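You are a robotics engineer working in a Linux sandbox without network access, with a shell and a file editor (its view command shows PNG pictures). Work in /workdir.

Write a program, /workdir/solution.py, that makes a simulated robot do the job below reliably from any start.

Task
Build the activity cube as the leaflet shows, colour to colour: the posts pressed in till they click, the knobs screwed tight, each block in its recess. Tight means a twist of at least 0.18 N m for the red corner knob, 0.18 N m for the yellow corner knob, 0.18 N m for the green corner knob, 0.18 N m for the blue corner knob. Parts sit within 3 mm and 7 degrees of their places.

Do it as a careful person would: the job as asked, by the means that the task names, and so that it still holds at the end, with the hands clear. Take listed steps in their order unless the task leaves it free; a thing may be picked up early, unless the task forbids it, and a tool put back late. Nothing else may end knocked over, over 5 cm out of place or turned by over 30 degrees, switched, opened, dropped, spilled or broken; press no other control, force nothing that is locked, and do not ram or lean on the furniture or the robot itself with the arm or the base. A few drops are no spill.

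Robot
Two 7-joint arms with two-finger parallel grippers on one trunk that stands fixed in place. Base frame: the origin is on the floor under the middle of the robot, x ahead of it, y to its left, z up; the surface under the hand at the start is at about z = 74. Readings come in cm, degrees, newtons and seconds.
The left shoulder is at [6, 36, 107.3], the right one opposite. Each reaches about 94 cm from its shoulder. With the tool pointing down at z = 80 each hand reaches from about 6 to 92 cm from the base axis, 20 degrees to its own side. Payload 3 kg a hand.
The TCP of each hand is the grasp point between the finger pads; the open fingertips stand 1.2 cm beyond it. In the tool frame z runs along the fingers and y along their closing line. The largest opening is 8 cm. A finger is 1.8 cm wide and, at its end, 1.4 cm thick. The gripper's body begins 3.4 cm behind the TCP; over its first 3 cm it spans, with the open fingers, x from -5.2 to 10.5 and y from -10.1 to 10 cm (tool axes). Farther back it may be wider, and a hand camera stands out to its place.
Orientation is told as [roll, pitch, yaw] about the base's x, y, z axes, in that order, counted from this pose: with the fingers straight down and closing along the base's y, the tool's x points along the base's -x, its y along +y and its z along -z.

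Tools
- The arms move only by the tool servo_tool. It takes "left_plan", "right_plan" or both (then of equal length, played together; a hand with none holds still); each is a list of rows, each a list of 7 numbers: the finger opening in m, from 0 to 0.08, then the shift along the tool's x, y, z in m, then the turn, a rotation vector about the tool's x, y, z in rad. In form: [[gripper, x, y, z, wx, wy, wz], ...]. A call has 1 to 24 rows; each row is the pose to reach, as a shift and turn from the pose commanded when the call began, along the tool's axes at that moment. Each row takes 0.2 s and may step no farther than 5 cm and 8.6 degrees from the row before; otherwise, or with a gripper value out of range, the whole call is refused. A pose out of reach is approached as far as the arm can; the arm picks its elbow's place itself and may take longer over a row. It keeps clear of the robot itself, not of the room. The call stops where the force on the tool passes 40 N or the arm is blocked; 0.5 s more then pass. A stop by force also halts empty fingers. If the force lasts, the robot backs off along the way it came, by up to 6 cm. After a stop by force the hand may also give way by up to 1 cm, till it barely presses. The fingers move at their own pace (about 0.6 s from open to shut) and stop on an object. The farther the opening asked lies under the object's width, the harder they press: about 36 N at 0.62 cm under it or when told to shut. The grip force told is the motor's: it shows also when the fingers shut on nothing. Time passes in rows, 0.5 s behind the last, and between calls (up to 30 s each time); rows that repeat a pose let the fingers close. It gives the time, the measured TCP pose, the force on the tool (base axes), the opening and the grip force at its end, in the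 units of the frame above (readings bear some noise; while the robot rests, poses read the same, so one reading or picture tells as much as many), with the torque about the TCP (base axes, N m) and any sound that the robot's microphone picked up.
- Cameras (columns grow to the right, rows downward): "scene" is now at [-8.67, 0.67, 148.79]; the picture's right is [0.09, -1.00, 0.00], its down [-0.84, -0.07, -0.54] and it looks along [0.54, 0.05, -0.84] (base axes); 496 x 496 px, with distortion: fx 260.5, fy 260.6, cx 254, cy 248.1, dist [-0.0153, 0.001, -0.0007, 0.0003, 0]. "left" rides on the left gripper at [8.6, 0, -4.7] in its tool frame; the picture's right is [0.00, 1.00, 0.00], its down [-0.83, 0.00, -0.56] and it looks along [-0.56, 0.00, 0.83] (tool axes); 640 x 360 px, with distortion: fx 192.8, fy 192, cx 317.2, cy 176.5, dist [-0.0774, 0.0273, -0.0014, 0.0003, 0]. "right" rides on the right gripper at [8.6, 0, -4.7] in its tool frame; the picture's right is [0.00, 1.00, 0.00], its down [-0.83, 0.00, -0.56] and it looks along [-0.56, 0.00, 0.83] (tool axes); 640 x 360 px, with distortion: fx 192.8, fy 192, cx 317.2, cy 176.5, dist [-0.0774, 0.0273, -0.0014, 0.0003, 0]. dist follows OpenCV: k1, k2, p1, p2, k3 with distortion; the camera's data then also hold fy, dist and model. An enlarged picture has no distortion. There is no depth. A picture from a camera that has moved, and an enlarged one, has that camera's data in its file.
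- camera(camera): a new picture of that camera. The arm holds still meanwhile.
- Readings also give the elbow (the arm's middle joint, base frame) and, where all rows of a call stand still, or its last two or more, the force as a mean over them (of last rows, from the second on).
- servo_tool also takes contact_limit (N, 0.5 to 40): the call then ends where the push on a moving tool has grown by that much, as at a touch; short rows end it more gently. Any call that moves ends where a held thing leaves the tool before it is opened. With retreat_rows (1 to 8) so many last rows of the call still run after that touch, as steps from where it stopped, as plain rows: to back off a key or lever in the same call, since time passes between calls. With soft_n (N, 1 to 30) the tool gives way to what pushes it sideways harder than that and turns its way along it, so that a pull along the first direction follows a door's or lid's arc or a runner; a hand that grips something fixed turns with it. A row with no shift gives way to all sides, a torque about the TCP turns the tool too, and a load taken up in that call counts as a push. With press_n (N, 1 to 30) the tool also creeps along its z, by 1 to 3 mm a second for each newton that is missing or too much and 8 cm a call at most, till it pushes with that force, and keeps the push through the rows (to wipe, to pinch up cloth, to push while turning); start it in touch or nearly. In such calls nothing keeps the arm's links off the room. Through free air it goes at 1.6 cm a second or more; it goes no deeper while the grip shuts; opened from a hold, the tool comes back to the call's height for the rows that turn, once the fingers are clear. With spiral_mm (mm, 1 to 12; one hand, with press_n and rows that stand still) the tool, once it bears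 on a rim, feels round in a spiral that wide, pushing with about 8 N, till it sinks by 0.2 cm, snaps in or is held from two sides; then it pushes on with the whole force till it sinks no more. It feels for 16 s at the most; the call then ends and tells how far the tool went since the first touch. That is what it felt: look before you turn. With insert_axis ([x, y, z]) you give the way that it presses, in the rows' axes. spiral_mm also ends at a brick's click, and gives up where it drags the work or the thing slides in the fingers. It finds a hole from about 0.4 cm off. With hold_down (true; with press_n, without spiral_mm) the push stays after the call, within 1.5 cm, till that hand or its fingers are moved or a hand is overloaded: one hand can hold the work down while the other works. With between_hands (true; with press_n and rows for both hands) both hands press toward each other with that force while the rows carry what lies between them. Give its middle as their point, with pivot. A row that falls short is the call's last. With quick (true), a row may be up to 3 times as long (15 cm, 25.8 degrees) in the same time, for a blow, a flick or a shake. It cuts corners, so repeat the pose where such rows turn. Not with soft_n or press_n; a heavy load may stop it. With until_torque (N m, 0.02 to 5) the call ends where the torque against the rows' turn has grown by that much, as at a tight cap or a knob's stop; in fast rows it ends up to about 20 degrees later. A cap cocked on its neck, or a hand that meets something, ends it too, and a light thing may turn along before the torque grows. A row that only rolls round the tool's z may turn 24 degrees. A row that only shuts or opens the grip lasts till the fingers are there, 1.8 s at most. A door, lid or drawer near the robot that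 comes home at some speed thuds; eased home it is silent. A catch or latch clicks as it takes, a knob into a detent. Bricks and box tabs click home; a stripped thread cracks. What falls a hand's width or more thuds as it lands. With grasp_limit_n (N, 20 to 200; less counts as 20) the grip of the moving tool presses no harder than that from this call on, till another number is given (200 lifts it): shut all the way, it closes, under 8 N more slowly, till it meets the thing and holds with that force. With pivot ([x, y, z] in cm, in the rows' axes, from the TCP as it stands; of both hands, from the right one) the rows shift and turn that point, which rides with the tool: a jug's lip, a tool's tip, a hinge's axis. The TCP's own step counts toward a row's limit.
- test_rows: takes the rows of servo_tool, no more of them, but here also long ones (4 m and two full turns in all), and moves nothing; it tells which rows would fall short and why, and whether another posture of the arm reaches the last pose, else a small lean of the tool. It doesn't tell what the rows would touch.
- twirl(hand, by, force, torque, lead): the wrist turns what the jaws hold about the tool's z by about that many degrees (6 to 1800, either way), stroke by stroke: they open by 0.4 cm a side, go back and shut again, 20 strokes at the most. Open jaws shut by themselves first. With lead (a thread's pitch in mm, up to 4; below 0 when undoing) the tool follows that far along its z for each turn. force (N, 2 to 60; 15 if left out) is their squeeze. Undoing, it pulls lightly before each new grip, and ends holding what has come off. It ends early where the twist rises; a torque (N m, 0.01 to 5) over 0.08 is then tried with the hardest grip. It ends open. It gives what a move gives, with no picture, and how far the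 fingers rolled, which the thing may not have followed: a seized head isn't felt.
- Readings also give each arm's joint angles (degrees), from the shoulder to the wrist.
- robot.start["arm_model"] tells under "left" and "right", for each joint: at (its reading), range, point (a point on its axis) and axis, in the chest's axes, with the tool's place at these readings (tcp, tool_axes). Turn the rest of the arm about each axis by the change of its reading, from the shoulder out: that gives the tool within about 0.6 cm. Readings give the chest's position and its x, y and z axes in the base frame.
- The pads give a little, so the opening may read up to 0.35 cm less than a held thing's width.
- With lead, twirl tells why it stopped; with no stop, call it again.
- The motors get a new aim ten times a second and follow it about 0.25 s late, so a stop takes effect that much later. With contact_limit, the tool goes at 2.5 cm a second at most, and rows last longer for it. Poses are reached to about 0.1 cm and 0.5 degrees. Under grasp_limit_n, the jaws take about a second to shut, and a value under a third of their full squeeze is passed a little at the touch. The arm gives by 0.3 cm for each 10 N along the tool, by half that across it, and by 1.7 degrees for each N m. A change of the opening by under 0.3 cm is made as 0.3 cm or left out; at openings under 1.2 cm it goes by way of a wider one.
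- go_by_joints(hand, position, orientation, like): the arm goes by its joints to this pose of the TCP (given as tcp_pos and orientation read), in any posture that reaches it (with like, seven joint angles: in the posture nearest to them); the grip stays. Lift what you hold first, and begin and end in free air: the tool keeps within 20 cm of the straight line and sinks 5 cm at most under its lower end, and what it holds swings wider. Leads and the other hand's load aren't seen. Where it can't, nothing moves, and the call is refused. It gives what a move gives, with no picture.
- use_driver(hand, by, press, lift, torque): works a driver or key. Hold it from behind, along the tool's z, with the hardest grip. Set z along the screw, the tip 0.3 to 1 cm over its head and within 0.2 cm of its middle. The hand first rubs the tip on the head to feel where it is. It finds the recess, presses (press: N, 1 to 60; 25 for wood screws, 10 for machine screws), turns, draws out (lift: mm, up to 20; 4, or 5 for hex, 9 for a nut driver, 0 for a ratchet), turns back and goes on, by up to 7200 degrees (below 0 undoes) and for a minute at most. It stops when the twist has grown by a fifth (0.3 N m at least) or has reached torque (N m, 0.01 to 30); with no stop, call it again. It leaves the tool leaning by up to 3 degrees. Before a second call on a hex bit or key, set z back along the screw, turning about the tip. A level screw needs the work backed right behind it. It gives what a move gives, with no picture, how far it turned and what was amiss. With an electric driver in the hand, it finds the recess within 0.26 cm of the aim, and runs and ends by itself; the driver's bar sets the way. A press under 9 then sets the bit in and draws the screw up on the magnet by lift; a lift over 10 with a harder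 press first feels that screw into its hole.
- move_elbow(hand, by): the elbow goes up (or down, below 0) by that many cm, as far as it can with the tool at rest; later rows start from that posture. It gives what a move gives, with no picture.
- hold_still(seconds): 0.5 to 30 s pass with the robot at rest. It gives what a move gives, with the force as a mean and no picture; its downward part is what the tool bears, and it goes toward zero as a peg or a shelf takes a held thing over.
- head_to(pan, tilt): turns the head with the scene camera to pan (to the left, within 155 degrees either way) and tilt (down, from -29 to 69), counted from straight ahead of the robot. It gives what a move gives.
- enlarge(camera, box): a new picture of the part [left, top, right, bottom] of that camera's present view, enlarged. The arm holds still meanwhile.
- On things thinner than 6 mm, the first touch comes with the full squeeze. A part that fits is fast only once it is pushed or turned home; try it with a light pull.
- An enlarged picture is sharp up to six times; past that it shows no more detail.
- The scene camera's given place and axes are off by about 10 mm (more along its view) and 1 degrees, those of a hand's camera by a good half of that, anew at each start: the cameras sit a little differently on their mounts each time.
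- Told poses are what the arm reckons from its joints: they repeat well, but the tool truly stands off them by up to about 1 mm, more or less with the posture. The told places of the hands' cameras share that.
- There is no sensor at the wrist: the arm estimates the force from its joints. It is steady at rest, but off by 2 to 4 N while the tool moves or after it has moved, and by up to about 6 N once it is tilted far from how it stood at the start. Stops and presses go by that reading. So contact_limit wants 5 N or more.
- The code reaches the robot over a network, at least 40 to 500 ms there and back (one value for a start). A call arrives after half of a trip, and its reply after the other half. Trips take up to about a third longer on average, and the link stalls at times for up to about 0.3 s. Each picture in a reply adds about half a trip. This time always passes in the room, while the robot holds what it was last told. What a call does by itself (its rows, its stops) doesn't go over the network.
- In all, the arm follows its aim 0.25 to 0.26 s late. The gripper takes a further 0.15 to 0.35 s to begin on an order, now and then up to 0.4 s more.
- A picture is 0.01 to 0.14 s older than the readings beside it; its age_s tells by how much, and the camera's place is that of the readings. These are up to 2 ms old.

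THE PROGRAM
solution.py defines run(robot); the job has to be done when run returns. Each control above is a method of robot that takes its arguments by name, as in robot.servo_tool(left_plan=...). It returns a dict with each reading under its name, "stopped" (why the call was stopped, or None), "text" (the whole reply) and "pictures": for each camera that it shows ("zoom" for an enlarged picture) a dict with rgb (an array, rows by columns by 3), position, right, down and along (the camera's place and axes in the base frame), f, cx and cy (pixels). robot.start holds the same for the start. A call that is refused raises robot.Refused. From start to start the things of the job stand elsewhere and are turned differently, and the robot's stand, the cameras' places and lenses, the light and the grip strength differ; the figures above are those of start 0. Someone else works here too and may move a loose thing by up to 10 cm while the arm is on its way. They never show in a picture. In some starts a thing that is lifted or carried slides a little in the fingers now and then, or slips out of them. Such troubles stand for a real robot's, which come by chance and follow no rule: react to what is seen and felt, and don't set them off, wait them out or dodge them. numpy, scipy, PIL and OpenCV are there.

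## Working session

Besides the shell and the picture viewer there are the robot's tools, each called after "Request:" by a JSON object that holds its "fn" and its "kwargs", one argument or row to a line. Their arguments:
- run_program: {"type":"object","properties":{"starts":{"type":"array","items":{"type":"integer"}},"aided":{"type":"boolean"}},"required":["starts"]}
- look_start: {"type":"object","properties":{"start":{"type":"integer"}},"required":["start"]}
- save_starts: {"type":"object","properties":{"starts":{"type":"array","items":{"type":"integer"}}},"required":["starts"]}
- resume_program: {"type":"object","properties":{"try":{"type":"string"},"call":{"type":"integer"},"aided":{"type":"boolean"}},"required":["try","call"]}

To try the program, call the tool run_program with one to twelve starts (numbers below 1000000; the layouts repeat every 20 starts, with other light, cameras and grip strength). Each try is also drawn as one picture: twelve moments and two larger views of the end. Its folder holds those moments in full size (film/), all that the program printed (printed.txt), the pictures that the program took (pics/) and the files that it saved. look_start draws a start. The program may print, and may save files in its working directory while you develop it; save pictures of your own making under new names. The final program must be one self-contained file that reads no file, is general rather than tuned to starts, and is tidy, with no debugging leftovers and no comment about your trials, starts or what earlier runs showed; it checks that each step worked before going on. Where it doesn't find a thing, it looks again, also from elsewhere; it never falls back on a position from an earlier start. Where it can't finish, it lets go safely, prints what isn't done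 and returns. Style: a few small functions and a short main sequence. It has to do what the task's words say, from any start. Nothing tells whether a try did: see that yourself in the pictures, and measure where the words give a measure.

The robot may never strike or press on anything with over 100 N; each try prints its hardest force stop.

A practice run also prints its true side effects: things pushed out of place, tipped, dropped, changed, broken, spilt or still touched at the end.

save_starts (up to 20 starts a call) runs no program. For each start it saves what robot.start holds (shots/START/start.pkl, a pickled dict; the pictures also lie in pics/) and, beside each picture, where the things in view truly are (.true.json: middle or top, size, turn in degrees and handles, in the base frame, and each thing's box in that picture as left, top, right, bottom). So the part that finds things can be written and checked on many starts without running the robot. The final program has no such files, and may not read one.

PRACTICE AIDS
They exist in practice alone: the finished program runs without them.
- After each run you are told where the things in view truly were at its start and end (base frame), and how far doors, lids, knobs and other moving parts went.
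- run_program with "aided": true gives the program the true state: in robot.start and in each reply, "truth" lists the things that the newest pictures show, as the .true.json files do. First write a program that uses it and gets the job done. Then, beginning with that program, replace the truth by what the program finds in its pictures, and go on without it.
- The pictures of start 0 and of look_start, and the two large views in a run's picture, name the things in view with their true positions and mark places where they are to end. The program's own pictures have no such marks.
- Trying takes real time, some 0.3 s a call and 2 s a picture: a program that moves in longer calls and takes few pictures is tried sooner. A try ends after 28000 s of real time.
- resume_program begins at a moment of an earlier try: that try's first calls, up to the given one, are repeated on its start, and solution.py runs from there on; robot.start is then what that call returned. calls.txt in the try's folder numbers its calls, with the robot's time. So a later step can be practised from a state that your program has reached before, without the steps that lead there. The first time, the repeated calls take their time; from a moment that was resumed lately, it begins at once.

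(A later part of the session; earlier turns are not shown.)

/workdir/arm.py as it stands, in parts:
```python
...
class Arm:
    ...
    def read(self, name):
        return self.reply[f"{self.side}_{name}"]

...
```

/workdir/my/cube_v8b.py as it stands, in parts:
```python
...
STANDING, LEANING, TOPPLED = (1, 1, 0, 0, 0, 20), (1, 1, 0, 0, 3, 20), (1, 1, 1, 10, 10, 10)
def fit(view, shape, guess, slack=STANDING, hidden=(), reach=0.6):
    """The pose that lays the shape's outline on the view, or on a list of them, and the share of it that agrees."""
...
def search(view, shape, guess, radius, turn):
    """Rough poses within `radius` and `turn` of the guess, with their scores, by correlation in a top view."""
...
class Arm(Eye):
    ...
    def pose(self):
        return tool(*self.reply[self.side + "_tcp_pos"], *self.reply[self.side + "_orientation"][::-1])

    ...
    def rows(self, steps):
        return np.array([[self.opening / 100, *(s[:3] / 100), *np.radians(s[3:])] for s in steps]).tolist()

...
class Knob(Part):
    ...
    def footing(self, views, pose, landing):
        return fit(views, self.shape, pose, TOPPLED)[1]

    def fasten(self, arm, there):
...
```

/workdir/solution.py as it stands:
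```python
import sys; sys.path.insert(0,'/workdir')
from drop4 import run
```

Request:
{"fn": "run_program", "kwargs": {
  "starts": [60,61,62,63,64,65,66,67,68,69,70,71],
  "aided": true
}}

```text
start 60: the program ran to its end; ended at 3573 s after 1887 calls; force stops 0; side effects: wj yellow post knob on the floor; picture: runs/046_start60/film.png
truly, at the start (base frame, cm): cube base middle [44.6, 6.8, 75.0], turned -90.0 degrees; orange sun panel middle [46.9, -17.8, 78.6], turned -90.0 degrees; purple star panel middle [34.5, -17.8, 78.6], turned -90.0 degrees; teal raindrop panel middle [53.1, -17.8, 78.6], turned -90.0 degrees; pink heart panel middle [40.7, -17.8, 78.6], turned -90.0 degrees; cube lid middle [47.2, 33.3, 76.4], turned -92.0 degrees; red round block middle [33.2, 30.8, 75.9], turned -92.0 degrees; blue square block middle [33.5, 42.4, 75.9], turned -92.0 degrees; green triangle block middle [33.1, 37.1, 75.9], turned -62.0 degrees; yellow hexagon block middle [33.0, 25.0, 75.9], turned -92.0 degrees; red corner post middle [40.7, -28.3, 80.4], turned -90.0 degrees; red corner knob middle [46.9, -34.1, 75.4], turned -135.0 degrees; yellow corner post middle [53.1, -28.3, 80.4], turned -90.0 degrees; yellow corner knob middle [34.5, -34.1, 75.4], turned -135.0 degrees; green corner post middle [34.5, -28.3, 80.4], turned -90.0 degrees; green corner knob middle [53.1, -34.1, 75.4], turned -135.0 degrees
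truly, at the end (base frame, cm): cube base middle [40.8, 3.0, 75.0], turned -100.0 degrees; orange sun panel middle [34.0, 4.1, 80.2], turned -100.0 degrees; purple star panel middle [39.7, -3.7, 80.2], turned 170.0 degrees; teal raindrop panel middle [47.5, 1.8, 80.2], turned -100.0 degrees; pink heart panel middle [42.0, 9.7, 80.2], turned 170.0 degrees; cube lid middle [40.7, 3.0, 86.5], turned -100.0 degrees; red round block middle [40.5, 52.5, 75.5], turned -87.0 degrees; blue square block middle [35.7, 38.0, 75.7], turned -40.0 degrees; green triangle block middle [27.4, 50.3, 74.8], turned -134.0 degrees; yellow hexagon block middle [41.7, 7.9, 86.6], turned 80.0 degrees; red corner post middle [35.2, 10.9, 80.9], turned -100.0 degrees; red corner knob middle [43.0, -11.4, 75.7], turned -85.0 degrees; yellow corner post middle [32.9, -2.5, 80.9], turned -100.0 degrees; green corner post middle [46.3, -4.8, 80.9], turned -100.0 degrees; green corner knob middle [46.3, -4.8, 86.9], turned -158.0 degrees; blue corner post middle [48.6, 8.6, 80.9], turned -100.0 degrees
lost ['yellow knob', 'red knob', 'green block', 'blue block', 'red block']
cpu 208

start 61: the program ran to its end; ended at 2676 s after 954 calls; force stops 0; side effects: wj round block on the floor; picture: runs/046_start61/film.png
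truly, at the start (base frame, cm): cube base middle [55.0, 2.1, 75.0], turned -86.0 degrees; orange sun panel middle [56.8, -20.9, 78.6], turned -90.0 degrees; purple star panel middle [44.4, -20.9, 78.6], turned -90.0 degrees; teal raindrop panel middle [63.0, -20.9, 78.6], turned -90.0 degrees; pink heart panel middle [50.6, -20.9, 78.6], turned -90.0 degrees; cube lid middle [57.9, 29.0, 76.4], turned -90.0 degrees; red round block middle [44.0, 26.2, 75.9], turned -90.0 degrees; blue square block middle [44.0, 37.8, 75.9], turned -90.0 degrees; green triangle block middle [43.7, 32.5, 75.9], turned -60.0 degrees; yellow hexagon block middle [43.9, 20.4, 75.9], turned -90.0 degrees; red corner post middle [50.6, -31.4, 80.4], turned -90.0 degrees; red corner knob middle [56.8, -37.2, 75.4], turned -135.0 degrees; yellow corner post middle [63.0, -31.4, 80.4], turned -90.0 degrees; yellow corner knob middle [44.4, -37.2, 75.4], turned -135.0 degrees; green corner post middle [44.4, -31.4, 80.4], turned -90.0 degrees; green corner knob middle [63.0, -37.2, 75.4], turned -135.0 degrees
truly, at the end (base frame, cm): cube base middle [55.0, 2.0, 75.0], turned -86.0 degrees; orange sun panel middle [48.3, 1.5, 80.2], turned -86.0 degrees; purple star panel middle [55.6, -4.8, 80.2], turned -176.0 degrees; teal raindrop panel middle [61.9, 2.4, 80.2], turned -86.0 degrees; pink heart panel middle [54.6, 8.8, 80.2], turned -176.0 degrees; cube lid middle [55.1, 2.1, 86.5], turned -86.0 degrees; red round block middle [-12.6, 50.3, 1.5], turned 157.0 degrees; blue square block middle [55.4, -3.0, 86.6], turned -86.0 degrees; green triangle block middle [59.5, 1.9, 86.6], turned 64.0 degrees; yellow hexagon block middle [54.7, 7.0, 86.6], turned 94.0 degrees; red corner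 post middle [47.8, 8.3, 80.9], turned -86.0 degrees; red corner knob middle [47.8, 8.3, 86.9], turned 35.0 degrees; yellow corner post middle [48.7, -5.3, 80.9], turned -86.0 degrees; yellow corner knob middle [48.7, -5.3, 86.9], turned -146.0 degrees; green corner post middle [62.3, -4.3, 80.9], turned -86.0 degrees; green corner knob middle [62.3, -4.3, 86.9], turned -146.0 degrees
lost ['red block']
cpu 102

start 62: the program ran to its end; ended at 3952 s after 1977 calls; force stops 14, the hardest at 56 N; side effects: none; picture: runs/046_start62/film.png
truly, at the start (base frame, cm): cube base middle [55.4, 7.8, 75.0], turned -90.0 degrees; orange sun panel middle [57.5, -14.2, 78.6], turned -90.0 degrees; purple star panel middle [45.1, -14.2, 78.6], turned -90.0 degrees; teal raindrop panel middle [63.7, -14.2, 78.6], turned -90.0 degrees; pink heart panel middle [51.3, -14.2, 78.6], turned -90.0 degrees; cube lid middle [58.0, 34.3, 76.4], turned -90.0 degrees; red round block middle [44.1, 31.4, 75.9], turned -90.0 degrees; blue square block middle [44.1, 43.0, 75.9], turned -90.0 degrees; green triangle block middle [43.8, 37.6, 75.9], turned -60.0 degrees; yellow hexagon block middle [44.1, 25.6, 75.9], turned -90.0 degrees; red corner post middle [51.3, -24.7, 80.4], turned -90.0 degrees; red corner knob middle [57.5, -30.5, 75.4], turned -135.0 degrees; yellow corner post middle [63.7, -24.7, 80.4], turned -90.0 degrees; yellow corner knob middle [45.1, -30.5, 75.4], turned -135.0 degrees; green corner post middle [45.1, -24.7, 80.4], turned -90.0 degrees; green corner knob middle [63.7, -30.5, 75.4], turned -135.0 degrees
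truly, at the end (base frame, cm): cube base middle [55.0, 7.6, 75.0], turned -91.0 degrees; orange sun panel middle [48.3, 7.8, 80.2], turned -91.0 degrees; purple star panel middle [55.0, 0.8, 80.2], turned 179.0 degrees; teal raindrop panel middle [61.8, 7.4, 80.2], turned -91.0 degrees; pink heart panel middle [55.2, 14.4, 80.2], turned 179.0 degrees; cube lid middle [55.0, 7.7, 86.5], turned -91.0 degrees; red round block middle [49.6, 20.4, 75.5], turned 7.0 degrees; blue square block middle [55.0, 2.7, 86.6], turned 88.0 degrees; green triangle block middle [55.8, 43.0, 76.0], turned -16.0 degrees; yellow hexagon block middle [47.3, 27.8, 75.9], turned -52.0 degrees; red corner post middle [48.4, 14.5, 80.9], turned -91.0 degrees; red corner knob middle [55.4, 12.5, 86.4], turned -104.0 degrees; yellow corner post middle [48.1, 0.9, 80.9], turned -91.0 degrees; yellow corner knob middle [48.1, 0.9, 86.9], turned -136.0 degrees; green corner post middle [61.7, 0.7, 80.9], turned -91.0 degrees; green corner knob middle [68.9, -0.1, 75.0], turned 120.0 degrees
lost ['green knob', 'red knob', 'yellow block', 'green block', 'red block']
cpu 248

start 63: the program ran to its end; ended at 2797 s after 1222 calls; force stops 0; side effects: none; picture: runs/046_start63/film.png
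truly, at the start (base frame, cm): cube base middle [62.2, 3.9, 75.0], turned -91.0 degrees; orange sun panel middle [64.6, -21.3, 78.6], turned -90.0 degrees; purple star panel middle [52.2, -21.3, 78.6], turned -90.0 degrees; teal raindrop panel middle [70.8, -21.3, 78.6], turned -90.0 degrees; pink heart panel middle [58.4, -21.3, 78.6], turned -90.0 degrees; cube lid middle [64.8, 30.1, 76.4], turned -90.0 degrees; red round block middle [50.8, 27.3, 75.9], turned -90.0 degrees; blue square block middle [50.9, 38.9, 75.9], turned -90.0 degrees; green triangle block middle [50.6, 33.5, 75.9], turned -60.0 degrees; yellow hexagon block middle [50.8, 21.5, 75.9], turned -90.0 degrees; red corner post middle [58.4, -31.8, 80.4], turned -90.0 degrees; red corner knob middle [64.6, -37.6, 75.4], turned -135.0 degrees; yellow corner post middle [70.8, -31.8, 80.4], turned -90.0 degrees; yellow corner knob middle [52.2, -37.6, 75.4], turned -135.0 degrees; green corner post middle [52.2, -31.8, 80.4], turned -90.0 degrees; green corner knob middle [70.8, -37.6, 75.4], turned -135.0 degrees
truly, at the end (base frame, cm): cube base middle [59.4, 2.9, 75.0], turned -92.0 degrees; orange sun panel middle [52.6, 3.1, 80.2], turned -92.0 degrees; purple star panel middle [59.2, -3.9, 80.2], turned 178.0 degrees; teal raindrop panel middle [66.3, 2.5, 80.2], turned -92.0 degrees; pink heart panel middle [59.8, 9.7, 80.2], turned 178.0 degrees; cube lid middle [59.5, 2.9, 86.5], turned -92.0 degrees; red round block middle [54.4, 3.2, 86.6], turned -66.0 degrees; blue square block middle [59.2, -2.1, 86.6], turned -2.0 degrees; green triangle block middle [66.7, 15.4, 75.6], turned 179.0 degrees; yellow hexagon block middle [55.9, 14.7, 75.4], turned -170.0 degrees; red corner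 post middle [52.9, 10.0, 80.9], turned -92.0 degrees; red corner knob middle [52.9, 10.0, 86.9], turned 112.0 degrees; yellow corner post middle [52.4, -3.6, 80.9], turned -92.0 degrees; yellow corner knob middle [55.4, -7.3, 75.3], turned 52.0 degrees; green corner post middle [65.9, -4.2, 80.9], turned -92.0 degrees; green corner knob middle [65.9, -4.2, 86.9], turned -95.0 degrees
lost ['yellow knob', 'yellow block', 'green block']
cpu 157

start 64: the program ran to its end; ended at 3510 s after 1813 calls; force stops 1, the hardest at 40 N; side effects: none; picture: runs/046_start64/film.png
truly, at the start (base frame, cm): cube base middle [59.0, -2.8, 75.0], turned -90.0 degrees; orange sun panel middle [60.2, -24.5, 78.6], turned -90.0 degrees; purple star panel middle [47.8, -24.6, 78.6], turned -90.0 degrees; teal raindrop panel middle [66.4, -24.5, 78.6], turned -90.0 degrees; pink heart panel middle [54.0, -24.6, 78.6], turned -90.0 degrees; cube lid middle [61.5, 26.3, 76.4], turned -94.0 degrees; red round block middle [47.4, 24.3, 75.9], turned -94.0 degrees; blue square block middle [48.2, 35.9, 75.9], turned -94.0 degrees; green triangle block middle [47.6, 30.6, 75.9], turned -64.0 degrees; yellow hexagon block middle [47.0, 18.5, 75.9], turned -94.0 degrees; red corner post middle [54.1, -35.1, 80.4], turned -90.0 degrees; red corner knob middle [60.3, -40.8, 75.4], turned -135.0 degrees; yellow corner post middle [66.5, -35.0, 80.4], turned -90.0 degrees; yellow corner knob middle [47.9, -40.9, 75.4], turned -135.0 degrees; green corner post middle [47.9, -35.1, 80.4], turned -90.0 degrees; green corner knob middle [66.5, -40.8, 75.4], turned -135.0 degrees
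truly, at the end (base frame, cm): cube base middle [60.2, -3.0, 75.0], turned -85.0 degrees; orange sun panel middle [53.4, -3.6, 80.2], turned -85.0 degrees; purple star panel middle [60.7, -9.8, 80.2], turned -175.0 degrees; teal raindrop panel middle [66.9, -2.4, 80.2], turned -85.0 degrees; pink heart panel middle [59.7, 3.8, 80.2], turned -175.0 degrees; cube lid middle [60.2, -2.9, 86.5], turned -85.0 degrees; red round block middle [55.3, -3.4, 86.6], turned 7.0 degrees; blue square block middle [60.6, -7.9, 86.6], turned -85.0 degrees; green triangle block middle [65.4, -2.4, 86.6], turned -175.0 degrees; yellow hexagon block middle [47.2, -10.3, 75.5], turned -104.0 degrees; red corner post middle [52.8, 3.2, 80.9], turned -85.0 degrees; red corner knob middle [52.8, 3.2, 86.9], turned 169.0 degrees; yellow corner post middle [54.0, -10.3, 80.9], turned -85.0 degrees; yellow corner knob middle [54.0, -10.3, 87.6], turned -166.0 degrees; green corner post middle [67.6, -9.1, 80.9], turned -85.0 degrees; green corner knob middle [67.6, -9.1, 86.9], turned -147.0 degrees
lost ['blue knob', 'yellow knob', 'yellow block']
cpu 284

start 65: the program ran to its end; ended at 3191 s after 1657 calls; force stops 0; side effects: none; picture: runs/046_start65/film.png
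truly, at the start (base frame, cm): cube base middle [59.0, 11.3, 75.0], turned -90.0 degrees; orange sun panel middle [60.8, -10.5, 78.6], turned -90.0 degrees; purple star panel middle [48.4, -10.4, 78.6], turned -90.0 degrees; teal raindrop panel middle [67.0, -10.5, 78.6], turned -90.0 degrees; pink heart panel middle [54.6, -10.5, 78.6], turned -90.0 degrees; cube lid middle [61.5, 37.8, 76.4], turned -90.0 degrees; red round block middle [47.6, 34.9, 75.9], turned -90.0 degrees; blue square block middle [47.6, 46.5, 75.9], turned -90.0 degrees; green triangle block middle [47.3, 41.2, 75.9], turned -60.0 degrees; yellow hexagon block middle [47.6, 29.1, 75.9], turned -90.0 degrees; red corner post middle [54.5, -21.0, 80.4], turned -90.0 degrees; red corner knob middle [60.7, -26.8, 75.4], turned -135.0 degrees; yellow corner post middle [66.9, -21.0, 80.4], turned -90.0 degrees; yellow corner knob middle [48.3, -26.7, 75.4], turned -135.0 degrees; green corner post middle [48.3, -20.9, 80.4], turned -90.0 degrees; green corner knob middle [66.9, -26.8, 75.4], turned -135.0 degrees
truly, at the end (base frame, cm): cube base middle [54.5, 11.3, 75.0], turned -90.0 degrees; orange sun panel middle [47.7, 11.4, 80.2], turned -90.0 degrees; purple star panel middle [54.4, 4.6, 80.2], turned 180.0 degrees; teal raindrop panel middle [61.3, 11.2, 80.2], turned -90.0 degrees; pink heart panel middle [54.5, 18.2, 80.2], turned 180.0 degrees; cube lid middle [54.6, 11.3, 86.5], turned -90.0 degrees; red round block middle [49.6, 11.4, 86.6], turned -37.0 degrees; blue square block middle [54.6, 6.4, 86.6], turned -90.0 degrees; green triangle block middle [47.2, 41.4, 75.9], turned -55.0 degrees; yellow hexagon block middle [50.1, 39.2, 75.8], turned 124.0 degrees; red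 corner post middle [47.7, 18.2, 80.9], turned -90.0 degrees; red corner knob middle [52.4, 20.0, 86.9], turned 66.0 degrees; yellow corner post middle [47.7, 4.6, 80.9], turned -91.0 degrees; yellow corner knob middle [43.6, 1.1, 75.0], turned 170.0 degrees; green corner post middle [61.3, 4.5, 80.9], turned -90.0 degrees; green corner knob middle [61.3, 4.5, 86.9], turned -148.0 degrees
lost ['yellow knob', 'red knob', 'yellow block', 'green block']
cpu 172

start 66: the program ran to its end; ended at 3991 s after 2068 calls; force stops 0; side effects: none; picture: runs/046_start66/film.png
truly, at the start (base frame, cm): cube base middle [59.5, 0.6, 75.0], turned -84.0 degrees; orange sun panel middle [61.0, -24.8, 78.6], turned -90.0 degrees; purple star panel middle [48.6, -24.8, 78.6], turned -90.0 degrees; teal raindrop panel middle [67.2, -24.8, 78.6], turned -90.0 degrees; pink heart panel middle [54.8, -24.8, 78.6], turned -90.0 degrees; cube lid middle [61.5, 27.4, 76.4], turned -89.0 degrees; red round block middle [47.6, 24.3, 75.9], turned -89.0 degrees; blue square block middle [47.4, 35.9, 75.9], turned -89.0 degrees; green triangle block middle [47.2, 30.5, 75.9], turned -59.0 degrees; yellow hexagon block middle [47.7, 18.5, 75.9], turned -89.0 degrees; red corner post middle [54.8, -35.3, 80.4], turned -90.0 degrees; red corner knob middle [61.0, -41.1, 75.4], turned -135.0 degrees; yellow corner post middle [67.2, -35.3, 80.4], turned -90.0 degrees; yellow corner knob middle [48.6, -41.1, 75.4], turned -135.0 degrees; green corner post middle [48.6, -35.3, 80.4], turned -90.0 degrees; green corner knob middle [67.2, -41.1, 75.4], turned -135.0 degrees
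truly, at the end (base frame, cm): cube base middle [60.1, 0.9, 75.0], turned -84.0 degrees; orange sun panel middle [53.4, 0.2, 80.2], turned -84.0 degrees; purple star panel middle [60.9, -5.9, 80.2], turned -174.0 degrees; teal raindrop panel middle [66.9, 1.6, 80.2], turned -84.0 degrees; pink heart panel middle [59.4, 7.7, 80.2], turned -174.0 degrees; cube lid middle [60.1, 1.0, 86.5], turned -84.0 degrees; red round block middle [52.4, 10.8, 75.5], turned -91.0 degrees; blue square block middle [60.7, -4.0, 86.6], turned 7.0 degrees; green triangle block middle [47.5, 32.5, 76.0], turned -90.0 degrees; yellow hexagon block middle [45.0, 7.8, 75.4], turned 152.0 degrees; red corner post middle [52.6, 6.9, 80.9], turned -84.0 degrees; red corner knob middle [60.0, 37.2, 75.4], turned -24.0 degrees; yellow corner post middle [54.1, -6.6, 80.9], turned -84.0 degrees; yellow corner knob middle [55.9, -53.7, 75.3], turned 77.0 degrees; green corner post middle [67.6, -5.1, 80.9], turned -84.0 degrees; green corner knob middle [67.6, -5.1, 86.9], turned 148.0 degrees
lost ['yellow knob', 'red knob', 'yellow block', 'green block', 'red block']
cpu 358

start 67: the program ran to its end; ended at 4477 s after 2175 calls; force stops 0; side effects: wj triangle block on the floor; picture: runs/046_start67/film.png
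truly, at the start (base frame, cm): cube base middle [60.6, 3.3, 75.0], turned -66.0 degrees; orange sun panel middle [64.5, -21.3, 78.6], turned -90.0 degrees; purple star panel middle [52.1, -21.3, 78.6], turned -90.0 degrees; teal raindrop panel middle [70.7, -21.3, 78.6], turned -90.0 degrees; pink heart panel middle [58.3, -21.3, 78.6], turned -90.0 degrees; cube lid middle [64.9, 30.6, 76.4], turned -92.0 degrees; red round block middle [50.9, 28.1, 75.9], turned -92.0 degrees; blue square block middle [51.2, 39.7, 75.9], turned -92.0 degrees; green triangle block middle [50.8, 34.4, 75.9], turned -62.0 degrees; yellow hexagon block middle [50.7, 22.3, 75.9], turned -92.0 degrees; red corner post middle [58.3, -31.8, 80.4], turned -90.0 degrees; red corner knob middle [64.5, -37.6, 75.4], turned -135.0 degrees; yellow corner post middle [70.7, -31.8, 80.4], turned -90.0 degrees; yellow corner knob middle [52.1, -37.6, 75.4], turned -135.0 degrees; green corner post middle [52.1, -31.8, 80.4], turned -90.0 degrees; green corner knob middle [70.7, -37.6, 75.4], turned -135.0 degrees
truly, at the end (base frame, cm): cube base middle [60.5, 3.1, 75.0], turned -64.0 degrees; orange sun panel middle [54.4, 0.1, 80.2], turned -65.0 degrees; purple star panel middle [63.4, -3.1, 80.2], turned -154.0 degrees; teal raindrop panel middle [66.6, 6.0, 80.2], turned -64.0 degrees; pink heart panel middle [57.6, 9.3, 80.2], turned -155.0 degrees; cube lid middle [60.5, 3.1, 86.5], turned -64.0 degrees; red round block middle [56.0, 0.9, 86.6], turned -154.0 degrees; blue square block middle [62.7, -1.4, 86.6], turned 26.0 degrees; green triangle block middle [-19.7, 21.3, 1.6], turned -31.0 degrees; yellow hexagon block middle [58.3, 7.6, 86.6], turned -124.0 degrees; red corner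 post middle [51.4, 6.3, 80.9], turned -64.0 degrees; red corner knob middle [51.4, 6.3, 86.9], turned -159.0 degrees; yellow corner post middle [57.3, -6.0, 80.9], turned -65.0 degrees; yellow corner knob middle [57.3, -6.0, 86.9], turned -176.0 degrees; green corner post middle [69.5, -0.1, 80.9], turned -64.0 degrees; green corner knob middle [56.7, -49.5, 75.0], turned 47.0 degrees
lost ['blue knob', 'green knob', 'green block']
cpu 323

start 68: the program ran to its end; ended at 4015 s after 1917 calls; force stops 0; side effects: none; picture: runs/046_start68/film.png
truly, at the start (base frame, cm): cube base middle [62.4, 8.0, 75.0], turned -95.0 degrees; orange sun panel middle [64.6, -14.2, 78.6], turned -90.0 degrees; purple star panel middle [52.2, -14.2, 78.6], turned -90.0 degrees; teal raindrop panel middle [70.8, -14.2, 78.6], turned -90.0 degrees; pink heart panel middle [58.4, -14.2, 78.6], turned -90.0 degrees; cube lid middle [64.6, 34.8, 76.4], turned -93.0 degrees; red round block middle [50.5, 32.5, 75.9], turned -93.0 degrees; blue square block middle [51.1, 44.1, 75.9], turned -93.0 degrees; green triangle block middle [50.6, 38.8, 75.9], turned -63.0 degrees; yellow hexagon block middle [50.3, 26.7, 75.9], turned -93.0 degrees; red corner post middle [58.4, -24.7, 80.4], turned -90.0 degrees; red corner knob middle [64.6, -30.5, 75.4], turned -135.0 degrees; yellow corner post middle [70.8, -24.7, 80.4], turned -90.0 degrees; yellow corner knob middle [52.2, -30.5, 75.4], turned -135.0 degrees; green corner post middle [52.2, -24.7, 80.4], turned -90.0 degrees; green corner knob middle [70.8, -30.5, 75.4], turned -135.0 degrees
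truly, at the end (base frame, cm): 
lost ['green knob', 'green block', 'blue block']
cpu 273

start 69: the program ran to its end; ended at 3001 s after 1356 calls; force stops 0; side effects: wj round block on the floor; picture: runs/046_start69/film.png
truly, at the start (base frame, cm): cube base middle [65.7, 5.2, 75.0], turned -90.0 degrees; orange sun panel middle [68.1, -17.8, 78.6], turned -90.0 degrees; purple star panel middle [55.7, -17.8, 78.6], turned -90.0 degrees; teal raindrop panel middle [74.3, -17.7, 78.6], turned -90.0 degrees; pink heart panel middle [61.9, -17.8, 78.6], turned -90.0 degrees; cube lid middle [68.3, 31.2, 76.4], turned -89.0 degrees; red round block middle [54.4, 28.1, 75.9], turned -89.0 degrees; blue square block middle [54.3, 39.7, 75.9], turned -89.0 degrees; green triangle block middle [54.1, 34.4, 75.9], turned -59.0 degrees; yellow hexagon block middle [54.5, 22.3, 75.9], turned -89.0 degrees; red corner post middle [61.9, -28.3, 80.4], turned -90.0 degrees; red corner knob middle [68.1, -34.1, 75.4], turned -135.0 degrees; yellow corner post middle [74.3, -28.2, 80.4], turned -90.0 degrees; yellow corner knob middle [55.7, -34.1, 75.4], turned -135.0 degrees; green corner post middle [55.7, -28.3, 80.4], turned -90.0 degrees; green corner knob middle [74.3, -34.0, 75.4], turned -135.0 degrees
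truly, at the end (base frame, cm): cube base middle [59.9, 5.3, 75.0], turned -91.0 degrees; orange sun panel middle [53.1, 5.4, 80.2], turned -91.0 degrees; purple star panel middle [59.8, -1.5, 80.2], turned 178.0 degrees; teal raindrop panel middle [66.6, 5.1, 80.2], turned -91.0 degrees; pink heart panel middle [60.1, 12.1, 80.2], turned 179.0 degrees; cube lid middle [60.0, 5.3, 86.5], turned -91.0 degrees; red round block middle [21.4, 53.1, 1.5], turned 86.0 degrees; blue square block middle [59.8, 0.3, 86.6], turned -91.0 degrees; green triangle block middle [64.4, 5.7, 86.6], turned -62.0 degrees; yellow hexagon block middle [60.0, 10.3, 86.6], turned -92.0 degrees; red corner post middle [53.2, 12.2, 80.9], turned -91.0 degrees; red corner knob middle [53.2, 12.2, 86.9], turned -146.0 degrees; yellow corner post middle [52.9, -1.4, 80.9], turned -91.0 degrees; yellow corner knob middle [58.9, -31.4, 75.7], turned -100.0 degrees; green corner post middle [66.5, -1.7, 80.9], turned -91.0 degrees; green corner knob middle [66.5, -1.7, 86.9], turned -150.0 degrees
lost ['yellow knob', 'red block']
cpu 161

start 70: the program ran to its end; ended at 3143 s after 1608 calls; force stops 0; side effects: wj round block on the floor; picture: runs/046_start70/film.png
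truly, at the start (base frame, cm): cube base middle [62.5, 0.7, 75.0], turned -90.0 degrees; orange sun panel middle [64.6, -21.3, 78.6], turned -90.0 degrees; purple star panel middle [52.2, -21.3, 78.6], turned -90.0 degrees; teal raindrop panel middle [70.8, -21.3, 78.6], turned -90.0 degrees; pink heart panel middle [58.4, -21.3, 78.6], turned -90.0 degrees; cube lid middle [65.0, 27.2, 76.4], turned -90.0 degrees; red round block middle [51.1, 24.3, 75.9], turned -90.0 degrees; blue square block middle [51.1, 35.9, 75.9], turned -90.0 degrees; green triangle block middle [50.9, 30.6, 75.9], turned -60.0 degrees; yellow hexagon block middle [51.1, 18.5, 75.9], turned -90.0 degrees; red corner post middle [58.4, -31.8, 80.4], turned -90.0 degrees; red corner knob middle [64.6, -37.6, 75.4], turned -135.0 degrees; yellow corner post middle [70.8, -31.8, 80.4], turned -90.0 degrees; yellow corner knob middle [52.2, -37.6, 75.4], turned -135.0 degrees; green corner post middle [52.2, -31.8, 80.4], turned -90.0 degrees; green corner knob middle [70.8, -37.6, 75.4], turned -135.0 degrees
truly, at the end (base frame, cm): cube base middle [61.0, -0.8, 75.0], turned -96.0 degrees; orange sun panel middle [54.2, -0.1, 80.2], turned -96.0 degrees; purple star panel middle [60.3, -7.5, 80.2], turned 174.0 degrees; teal raindrop panel middle [67.8, -1.3, 80.2], turned -96.0 degrees; pink heart panel middle [61.7, 6.0, 80.2], turned 174.0 degrees; cube lid middle [61.0, -0.7, 86.5], turned -95.0 degrees; red round block middle [46.9, 32.7, 1.5], turned -58.0 degrees; blue square block middle [60.6, -5.7, 86.6], turned 85.0 degrees; green triangle block middle [65.5, -0.7, 86.6], turned -65.0 degrees; yellow hexagon block middle [61.5, 4.2, 86.6], turned -35.0 degrees; red corner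 post middle [54.9, 6.7, 80.9], turned -96.0 degrees; red corner knob middle [55.7, -4.6, 86.9], turned -131.0 degrees; yellow corner post middle [53.6, -6.9, 80.9], turned -96.0 degrees; yellow corner knob middle [53.6, -6.9, 86.9], turned -157.0 degrees; green corner post middle [67.1, -8.2, 80.9], turned -96.0 degrees; green corner knob middle [68.1, -38.1, 75.7], turned 85.0 degrees
lost ['blue knob', 'green knob', 'red knob', 'red block']
cpu 166

start 71: the program ran to its end; ended at 2421 s after 1190 calls; force stops 0; side effects: none; picture: runs/046_start71/film.png
truly, at the start (base frame, cm): cube base middle [66.1, 5.0, 75.0], turned -91.0 degrees; orange sun panel middle [68.1, -17.8, 78.6], turned -90.0 degrees; purple star panel middle [55.7, -17.8, 78.6], turned -90.0 degrees; teal raindrop panel middle [74.3, -17.7, 78.6], turned -90.0 degrees; pink heart panel middle [61.9, -17.8, 78.6], turned -90.0 degrees; cube lid middle [68.6, 30.8, 76.4], turned -90.0 degrees; red round block middle [54.7, 27.9, 75.9], turned -90.0 degrees; blue square block middle [54.7, 39.5, 75.9], turned -90.0 degrees; green triangle block middle [54.4, 34.1, 75.9], turned -60.0 degrees; yellow hexagon block middle [54.7, 22.1, 75.9], turned -90.0 degrees; red corner post middle [61.9, -28.3, 80.4], turned -90.0 degrees; red corner knob middle [68.1, -34.1, 75.4], turned -135.0 degrees; yellow corner post middle [74.3, -28.2, 80.4], turned -90.0 degrees; yellow corner knob middle [55.7, -34.1, 75.4], turned -135.0 degrees; green corner post middle [55.7, -28.3, 80.4], turned -90.0 degrees; green corner knob middle [74.3, -34.0, 75.4], turned -135.0 degrees
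truly, at the end (base frame, cm): cube base middle [59.5, 4.7, 75.0], turned -92.0 degrees; orange sun panel middle [52.7, 4.9, 80.2], turned 88.0 degrees; purple star panel middle [59.3, -2.0, 80.2], turned 179.0 degrees; teal raindrop panel middle [66.3, 4.5, 80.2], turned -92.0 degrees; pink heart panel middle [59.7, 11.5, 80.2], turned 178.0 degrees; cube lid middle [59.6, 4.8, 86.5], turned -92.0 degrees; red round block middle [54.7, 4.9, 86.6], turned -31.0 degrees; blue square block middle [59.4, -0.2, 86.6], turned 88.0 degrees; green triangle block middle [64.0, 5.1, 86.6], turned -61.0 degrees; yellow hexagon block middle [54.6, 24.3, 75.8], turned -163.0 degrees; red corner post middle [52.9, 11.7, 80.9], turned -92.0 degrees; red corner knob middle [57.5, -8.1, 75.0], turned -164.0 degrees; yellow corner post middle [52.5, -1.9, 80.9], turned -92.0 degrees; yellow corner knob middle [52.5, -1.9, 86.9], turned -135.0 degrees; green corner post middle [66.1, -2.3, 80.9], turned 178.0 degrees; green corner knob middle [68.0, -6.5, 75.0], turned -135.0 degrees
lost ['green knob', 'red knob', 'yellow block']
cpu 181
```

```bash
cd /workdir && cat > my/drops.py <<'E'
import sys,re,glob
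for f in sorted(glob.glob(f'runs/{sys.argv[1]}_start*/log.txt')):
    cur=None;rows=[]
    for l in open(f):
        m=re.match(r' *(\d+) =  dropped (\w+ \w+) f (\S+) \[(.*?)\]',l)
        if m: cur=[f.split('start')[1][:2],m[1],m[2],'f'+m[3],'z%.0f'%float(m[4].split()[2])]; rows.append(cur); continue
        if cur is None: continue
        m=re.match(r' *\d+ =  (\w+ \w+) call',l)
        if m and m[1]!=cur[2]: cur=None; continue
        m=re.search(r'examined \[(.*?)\] tilt (\S+) share (\S+) true (.*) entry (\d+)',l)
        if m:
            t=eval(m[4]); p=[float(x) for x in m[1].split()]
            cur.append('E%s:%d/%s'%(m[5],float(m[2]),t[2] if t else '?')+('' if not t or sum((a-b)**2 for a,b in zip(p,t[0]))<1 else '(far)')+(' lid' if p[2]>84 else ''))
        elif 'examined nothing' in l: cur.append('E%s:none'%l.split()[-1])
        elif '=  plan' in l: cur.append('plan')
        elif '!!' in l and 'dropped' not in l: cur.append('!'+' '.join(l.split()[3:])[:22].replace(' ','_'))
        elif 'LOST' in l: cur.append('LOST')
    for r in rows:
        lost='LOST' in r
        if lost or len(sys.argv)>2: print(('LOST ' if lost else 'ok   ')+' '.join(r)[:190])
E
python my/drops.py 046 all
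```

```text
ok   60 627 blue knob f0.71 z91 E0:1/? lid
ok   60 924 green knob f0.23 z91 E1:1/0
LOST 60 1222 yellow knob f0.85 z91 E2:none !it_cannot_be_made_out_ !it_is_not_to_be_seen !it_is_not_to_be_seen !it_is_not_to_be_seen !it_is_not_to_be_seen LOST
LOST 60 1535 red knob f0.47 z91 E3:91/90 !the_hand_finds_no_way_ !it_is_no_longer_where_ !the_fingers_find_no_ro !the_fingers_find_no_ro LOST
ok   60 1964 yellow block f0.00 z93 E4:0/0
LOST 60 2092 green block f0.00 z92 E5:90/90 !the_place_is_out_of_re !it_is_not_to_be_seen !it_is_not_to_be_seen !it_is_not_to_be_seen !it_is_not_to_be_seen LOST
LOST 60 2381 blue block f0.00 z90 E6:90/90 !the_hand_finds_no_way_ !it_does_not_go_into_it E7:89/90 !the_hand_finds_no_way_ !it_does_not_go_into_it E8:89/90 !the_hand_finds_no_way_ !it_does_not_g
LOST 60 3242 red block f0.00 z92 E11:90/90 !the_place_is_out_of_re !it_is_not_to_be_seen !it_is_not_to_be_seen !it_is_not_to_be_seen !it_is_not_to_be_seen LOST
ok   61 747 blue knob f0.00 z84 E0:5/? plan
ok   61 1152 green knob f0.54 z91 E1:84/0 !the_hand_finds_no_way_
ok   61 1477 yellow knob f0.00 z80 E2:2/0
ok   61 1785 red knob f0.00 z91 E3:none !it_is_not_to_be_seen
ok   61 2115 yellow block f0.09 z93 E4:1/0
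ok   61 2268 green block f0.00 z93 E5:0/0
ok   61 2387 blue block f0.80 z93 E6:52/128 lid plan
LOST 61 2583 red block f0.00 z85 E7:none !it_cannot_be_made_out_ !it_is_not_to_be_seen !it_is_not_to_be_seen !it_is_not_to_be_seen !it_is_not_to_be_seen LOST
ok   62 647 blue knob f0.00 z80 E0:9/? plan
LOST 62 1026 green knob f0.99 z91 E1:177/0 !the_hand_finds_no_way_ !the_fingers_find_no_ro !the_fingers_find_no_ro !the_fingers_find_no_ro !the_fingers_find_no_ro LOST
ok   62 1300 yellow knob f0.00 z91 E2:177/0 !the_hand_finds_no_way_
LOST 62 1642 red knob f0.99 z91 E3:94/90 lid !the_hand_finds_no_way_ !it_is_not_to_be_seen !it_is_not_to_be_seen !it_is_not_to_be_seen !it_is_not_to_be_seen LOST
LOST 62 1882 yellow block f0.00 z84 E4:0/0 !the_arm_was_stopped_on E5:0/0 !the_arm_was_stopped_on E6:1/0 !the_arm_was_stopped_on E7:1/0 !it_does_not_stay_in_it !the_arm_was_stopped_on E8:1/0 !the
LOST 62 3211 green block f0.00 z93 E20:90/90 !the_hand_finds_no_way_ !something_is_in_the_ha !it_is_not_to_be_seen !something_is_in_the_ha !it_is_not_to_be_seen LOST
ok   62 3612 blue block f0.00 z88 E21:90/90 plan
LOST 62 3823 red block f0.67 z93 E22:none !it_cannot_be_made_out_ !the_fingers_find_no_ro !the_fingers_find_no_ro !the_fingers_find_no_ro !the_fingers_find_no_ro LOST
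ok   63 672 blue knob f0.00 z90 E0:1/? !it_is_no_longer_where_
ok   63 1011 green knob f0.00 z80 E1:5/0 plan
LOST 63 1372 yellow knob f0.84 z91 E2:86/90 !the_hand_finds_no_way_ !something_is_in_the_ha !something_is_in_the_ha !something_is_in_the_ha !something_is_in_the_ha LOST
ok   63 1513 red knob f0.29 z91 E3:177/0 !the_hand_finds_no_way_
LOST 63 1883 yellow block f0.71 z93 E4:85/90 !the_hand_finds_no_way_ !something_is_in_the_ha !something_is_in_the_ha !something_is_in_the_ha !something_is_in_the_ha LOST
LOST 63 2022 green block f0.56 z93 E5:90/90 !the_hand_finds_no_way_ !something_is_in_the_ha !something_is_in_the_ha !it_is_not_to_be_seen !something_is_in_the_ha LOST
ok   63 2194 blue block f0.08 z93 E6:2/90 !it_does_not_go_into_it E7:89/90 plan !the_arm_was_stopped_on E8:90/90 plan
ok   63 2625 red block f0.47 z93 E9:1/180 plan
LOST 64 642 blue knob f0.00 z91 E0:86/? plan !the_fingers_bumped_int E1:87/? plan !the_fingers_bumped_int E2:86/? plan !the_fingers_bumped_int E3:85/? plan !the_fingers_bumped_int E4:87/? !the_ha
ok   64 1561 green knob f0.00 z89 E9:1/0
LOST 64 1843 yellow knob f0.00 z91 E10:127/0 !the_hand_finds_no_way_ !it_is_no_longer_where_ !it_slipped_out_of_the_ E11:none !it_cannot_be_made_out_ !it_is_not_to_be_seen !it_is_not_to_be_seen L
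ok   64 2554 red knob f0.00 z84 E12:7/0 plan !the_fingers_bumped_int E13:177/0 !the_hand_finds_no_way_
LOST 64 3031 yellow block f0.00 z93 E14:none !it_is_not_to_be_seen !something_is_in_the_ha !something_is_in_the_ha !something_is_in_the_ha !the_fingers_find_no_ro LOST
ok   64 3146 green block f0.00 z85 E15:1/0(far)
ok   64 3236 blue block f0.00 z91 E16:90/90 plan
ok   64 3438 red block f0.22 z93 E17:0/0
ok   65 609 blue knob f0.00 z82 E0:3/?
ok   65 896 green knob f0.00 z85 E1:177/0 !the_hand_finds_no_way_
LOST 65 1193 yellow knob f0.89 z91 E2:3/180 !the_hand_finds_no_way_ !the_fingers_find_no_ro !the_fingers_find_no_ro !the_fingers_find_no_ro !the_fingers_find_no_ro LOST
LOST 65 1331 red knob f0.26 z91 E3:90/90 !the_hand_finds_no_way_ !it_does_not_go_into_it E4:89/90 !the_hand_finds_no_way_ !it_fell_off_its_thread !it_is_not_to_be_seen !it_is_not_to_be_seen LOST
LOST 65 1636 yellow block f0.17 z93 E5:90/90 plan !the_fingers_did_not_cl E6:90/90 !the_hand_finds_no_way_ !something_is_in_the_ha !something_is_in_the_ha !something_is_in_the_ha !something_is_in
LOST 65 1976 green block f0.00 z86 E7:1/0 !the_fingers_find_no_ro !the_fingers_find_no_ro !the_fingers_find_no_ro !the_fingers_find_no_ro !the_fingers_find_no_ro LOST
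ok   65 2821 blue block f0.00 z85 E8:90/90 plan
ok   65 3017 red block f0.00 z83 E9:89/90 plan
ok   66 605 blue knob f0.43 z91 E0:176/? !the_hand_finds_no_way_
ok   66 1059 green knob f0.22 z91 E1:82/85 plan
LOST 66 1437 yellow knob f0.00 z91 E2:79/131 plan E3:90/90 !the_hand_finds_no_way_ !it_is_not_to_be_seen !it_is_not_to_be_seen !it_is_not_to_be_seen !it_is_not_to_be_seen LOST
LOST 66 1885 red knob f0.30 z91 E4:1/0(far) !it_does_not_go_into_it E5:2/180(far) !it_does_not_go_into_it E6:67/180(far) plan !the_fingers_did_not_cl E7:1/180(far) !it_does_not_go_into_it E8:10/1
LOST 66 3233 yellow block f0.62 z93 E14:89/90 !the_hand_finds_no_way_ !the_fingers_find_no_ro !the_fingers_find_no_ro !the_fingers_find_no_ro !the_fingers_find_no_ro LOST
LOST 66 3433 green block f0.47 z93 E15:90/90 !the_hand_finds_no_way_ !it_is_not_to_be_seen !it_is_not_to_be_seen !it_is_not_to_be_seen !it_is_not_to_be_seen LOST
ok   66 3622 blue block f0.00 z90 E16:89/90 plan !the_fingers_bumped_int E17:90/90 plan !the_fingers_bumped_int E18:89/90 plan
LOST 66 3893 red block f0.42 z93 E19:90/90 !the_hand_finds_no_way_ !something_is_in_the_ha !something_is_in_the_ha !something_is_in_the_ha !something_is_in_the_ha LOST
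LOST 67 675 blue knob f0.00 z88 E0:40/? !the_hand_finds_no_way_ !it_does_not_go_into_it E1:90/? !the_hand_finds_no_way_ !it_is_no_longer_where_ !it_is_not_to_be_seen !it_is_no_longer_where_ LOST
LOST 67 1181 green knob f0.00 z88 E2:46/135 plan !it_does_not_go_into_it E3:178/180(far) !the_hand_finds_no_way_ !it_does_not_go_into_it E4:1/180(far) !it_does_not_go_into_it E5:3/180 !it_does_no
ok   67 3113 yellow knob f0.00 z89 E17:3/0
ok   67 3431 red knob f0.00 z91 E18:178/0 !the_hand_finds_no_way_
ok   67 3730 yellow block f0.00 z83 E19:1/0
LOST 67 3829 green block f0.00 z91 E20:none !it_cannot_be_made_out_ !it_is_not_to_be_seen !it_is_not_to_be_seen !it_is_not_to_be_seen !it_is_not_to_be_seen LOST
ok   67 4141 blue block f0.00 z89 E21:89/90 plan
ok   67 4313 red block f0.07 z93 E22:90/90 plan
ok   68 663 blue knob f0.00 z90 E0:178/? !the_hand_finds_no_way_
LOST 68 981 green knob f0.99 z91 E1:5/0(far) !the_hand_finds_no_way_ !it_does_not_go_into_it E2:177/180(far) !the_hand_finds_no_way_ !it_does_not_go_into_it E3:177/180 !the_hand_finds_no_way_ !it
ok   68 2029 yellow knob f0.30 z91 E9:1/0(far)
ok   68 2327 red knob f0.00 z81 E10:none !it_is_not_to_be_seen
ok   68 2610 yellow block f0.00 z80 E11:90/0(far) !the_hand_finds_no_way_ !it_does_not_go_into_it E12:90/0(far) plan !the_fingers_did_not_cl E13:90/0(far) plan
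LOST 68 3097 green block f0.00 z81 E14:90/0(far) plan !the_arm_was_stopped_on E15:90/0(far) !the_hand_finds_no_way_ !it_is_not_to_be_seen !it_is_not_to_be_seen !it_is_not_to_be_seen !it_is_not_to
LOST 68 3482 blue block f0.15 z93 E16:90/0(far) plan !it_is_no_longer_where_ !it_is_not_to_be_seen !it_is_not_to_be_seen !it_is_not_to_be_seen !it_is_not_to_be_seen LOST
ok   68 3677 red block f0.00 z93 E17:89/0(far) plan !the_fingers_bumped_int E18:90/0(far) plan !the_fingers_bumped_int E19:89/0(far) plan
ok   69 673 blue knob f0.67 z91 E0:44/? lid plan
ok   69 1034 green knob f0.00 z83 E1:179/0 !the_hand_finds_no_way_
LOST 69 1357 yellow knob f0.00 z84 E2:84/85 plan !the_fingers_bumped_int E3:85/85 plan !the_fingers_did_not_cl E4:87/85 !the_hand_finds_no_way_ !it_does_not_go_into_it E5:93/90 !the_hand_finds_no
ok   69 2226 red knob f0.00 z91 E7:none !it_is_not_to_be_seen
ok   69 2543 yellow block f0.00 z87 E8:89/90 plan
ok   69 2739 green block f0.97 z93 E9:1/0 lid
ok   69 2848 blue block f0.00 z83 E10:1/0
LOST 69 2949 red block f0.00 z86 E11:none !it_is_not_to_be_seen !it_is_not_to_be_seen !it_is_not_to_be_seen !it_is_not_to_be_seen !it_is_not_to_be_seen LOST
LOST 70 713 blue knob f0.65 z91 E0:176/? !the_hand_finds_no_way_ !the_fingers_find_no_ro !the_fingers_find_no_ro !the_fingers_find_no_ro !the_fingers_find_no_ro LOST
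LOST 70 1013 green knob f0.00 z84 E1:84/85 !the_hand_finds_no_way_ !it_is_not_to_be_seen !it_is_no_longer_where_ !it_is_not_to_be_seen LOST
ok   70 1384 yellow knob f0.00 z82 E2:178/0 !the_hand_finds_no_way_
LOST 70 2086 red knob f0.75 z91 E3:176/0 lid !the_hand_finds_no_way_ !it_is_not_to_be_seen !it_is_not_to_be_seen !it_is_not_to_be_seen LOST
ok   70 2402 yellow block f0.48 z93 E4:89/90 plan
ok   70 2623 green block f0.36 z92 E5:1/0
ok   70 2736 blue block f0.36 z93 E6:89/90 !the_hand_finds_no_way_ !it_does_not_go_into_it E7:90/90 plan
LOST 70 3091 red block f0.58 z93 E8:none !it_is_not_to_be_seen !it_is_not_to_be_seen !it_is_not_to_be_seen !it_is_not_to_be_seen !it_is_not_to_be_seen LOST
ok   71 902 blue knob f0.00 z82 E1:2/?
LOST 71 1197 green knob f0.86 z91 E2:2/0 !the_hand_finds_no_way_ !the_fingers_find_no_ro !the_fingers_find_no_ro !the_fingers_find_no_ro !the_fingers_find_no_ro LOST
ok   71 1338 yellow knob f0.00 z85 E3:2/0
LOST 71 1627 red knob f0.56 z91 E4:none !it_cannot_be_made_out_ !the_fingers_find_no_ro !the_fingers_find_no_ro !the_fingers_find_no_ro !the_fingers_find_no_ro LOST
LOST 71 1797 yellow block f0.00 z92 E5:90/90 !the_hand_finds_no_way_ !it_is_not_to_be_seen !it_is_not_to_be_seen !it_is_not_to_be_seen !it_is_not_to_be_seen LOST
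ok   71 2004 green block f0.00 z86 E6:0/0
ok   71 2109 blue block f0.23 z93 E7:90/90 plan
ok   71 2309 red block f0.00 z83 E8:0/180
```

```bash
cd /workdir && awk '$1>=1900 && $1<=1975' runs/046_start62/log.txt | grep -B3 -m1 'stopped_on\|was stopped' | cut -c1-250; echo; awk '$1>=1843 && $1<=2300' runs/046_start64/log.txt | grep -B14 -m1 'slipped' | cut -c1-230
```

```text
1962 . l servo {'contact_limit': 8} [44.38, 26.49, 76.82] [0.7, -0.1, -84.0] F [-2.0, 1.3, 0.7] w 2.85 stopped in row 6 (left hand): TOUCH 
1962 =  insert yellow block True [-0.    0.09  0.01  0.44 -0.1   0.43]
1963   l servo  [44.39, 26.48, 76.82] [0.2, -0.1, -84.0] F [-1.6, 0.9, -0.4] w 4.26  
1963 !! Setback: the arm was stopped on its way: stopped in row 2 (left hand): the force on the tool passed its limit at 50 N (the readings are from after the stop); the commanded pose is now the measured one

2244    lift -0.19
2245   r servo  [46.48, -41.54, 78.33] [-0.3, 0.1, 86.4] F [-1.0, 0.3, -0.5] w 4.25  
2247 . r servo {'contact_limit': 10} [46.52, -41.52, 76.61] [0.2, 0.1, 86.4] F [-0.9, 2.7, -1.1] w 4.25 stopped in row 7 (right hand): TOUCH 
2249   r servo  [46.47, -41.52, 76.61] [0.2, 0.1, 86.1] F [0.3, 2.0, -1.2] w 2.57  
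2252   r servo  [46.43, -41.55, 91.36] [0.2, 0.1, 86.0] F [0.3, 1.9, -0.7] w 2.57  
2255   r servo  [52.48, -9.56, 91.71] [0.1, 0.0, 90.3] F [0.4, 0.2, -0.4] w 2.5  
2255   fit track 3829 [59.36 -2.8  74.02  0.14] d [ 0.05 -0.03  0.02  0.    0.   -0.15] 0.94
2255   fit in_hand 3830  d [-0.02  0.02  0.26  0.   -0.   -0.01] 0.92
2255   fit in_hand 3831  d [-0.02  0.02 -0.24  0.   -0.   -0.01] 0.92
2255   fit in_hand 3832  d [-0.02  0.02 -0.74  0.   -0.   -0.01] 0.92
2255   fit in_hand 3833  d [ 0.01  0.05 -0.33 -0.03 -0.   -0.05] 0.16
2255 =  held yellow knob [-0.02  0.02  0.26  0.    0.   -0.01] False
2256   r servo  [52.6, -9.67, 89.77] [0.1, 0.0, 90.3] F [-1.8, 2.3, -1.3] w 2.5  
2258 . r servo {'contact_limit': 8} [52.59, -9.59, 89.87] [0.0, 0.0, 90.3] F [-4.4, 0.5, 8.9] w 0.0 stopped in row 5 (right hand): TOUCH 
2258 !! Setback: it slipped out of the fingers
```

```bash
cd /workdir && python - <<'E'
s=open('cube.py').read()
a="        return fit(views, self.shape, pose, TOPPLED)[1]\n"
assert s.count(a)==1
s=s.replace(a,"        return fit(views, self.shape, pose, TOPPLED)[1] + 0.3 * pose[2, 2]\n")
open('cube.py','w').write(s)
E
cp cube.py my/cube_v8b.py; printf "import sys; sys.path.insert(0,'/workdir')\nfrom dev import run\n" > solution.py; python -c "import solution"
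df -h /workdir | tail -1; du -sh runs
```

```text
/dev/vda        252G   21G   61G  25% /
18G	runs
```

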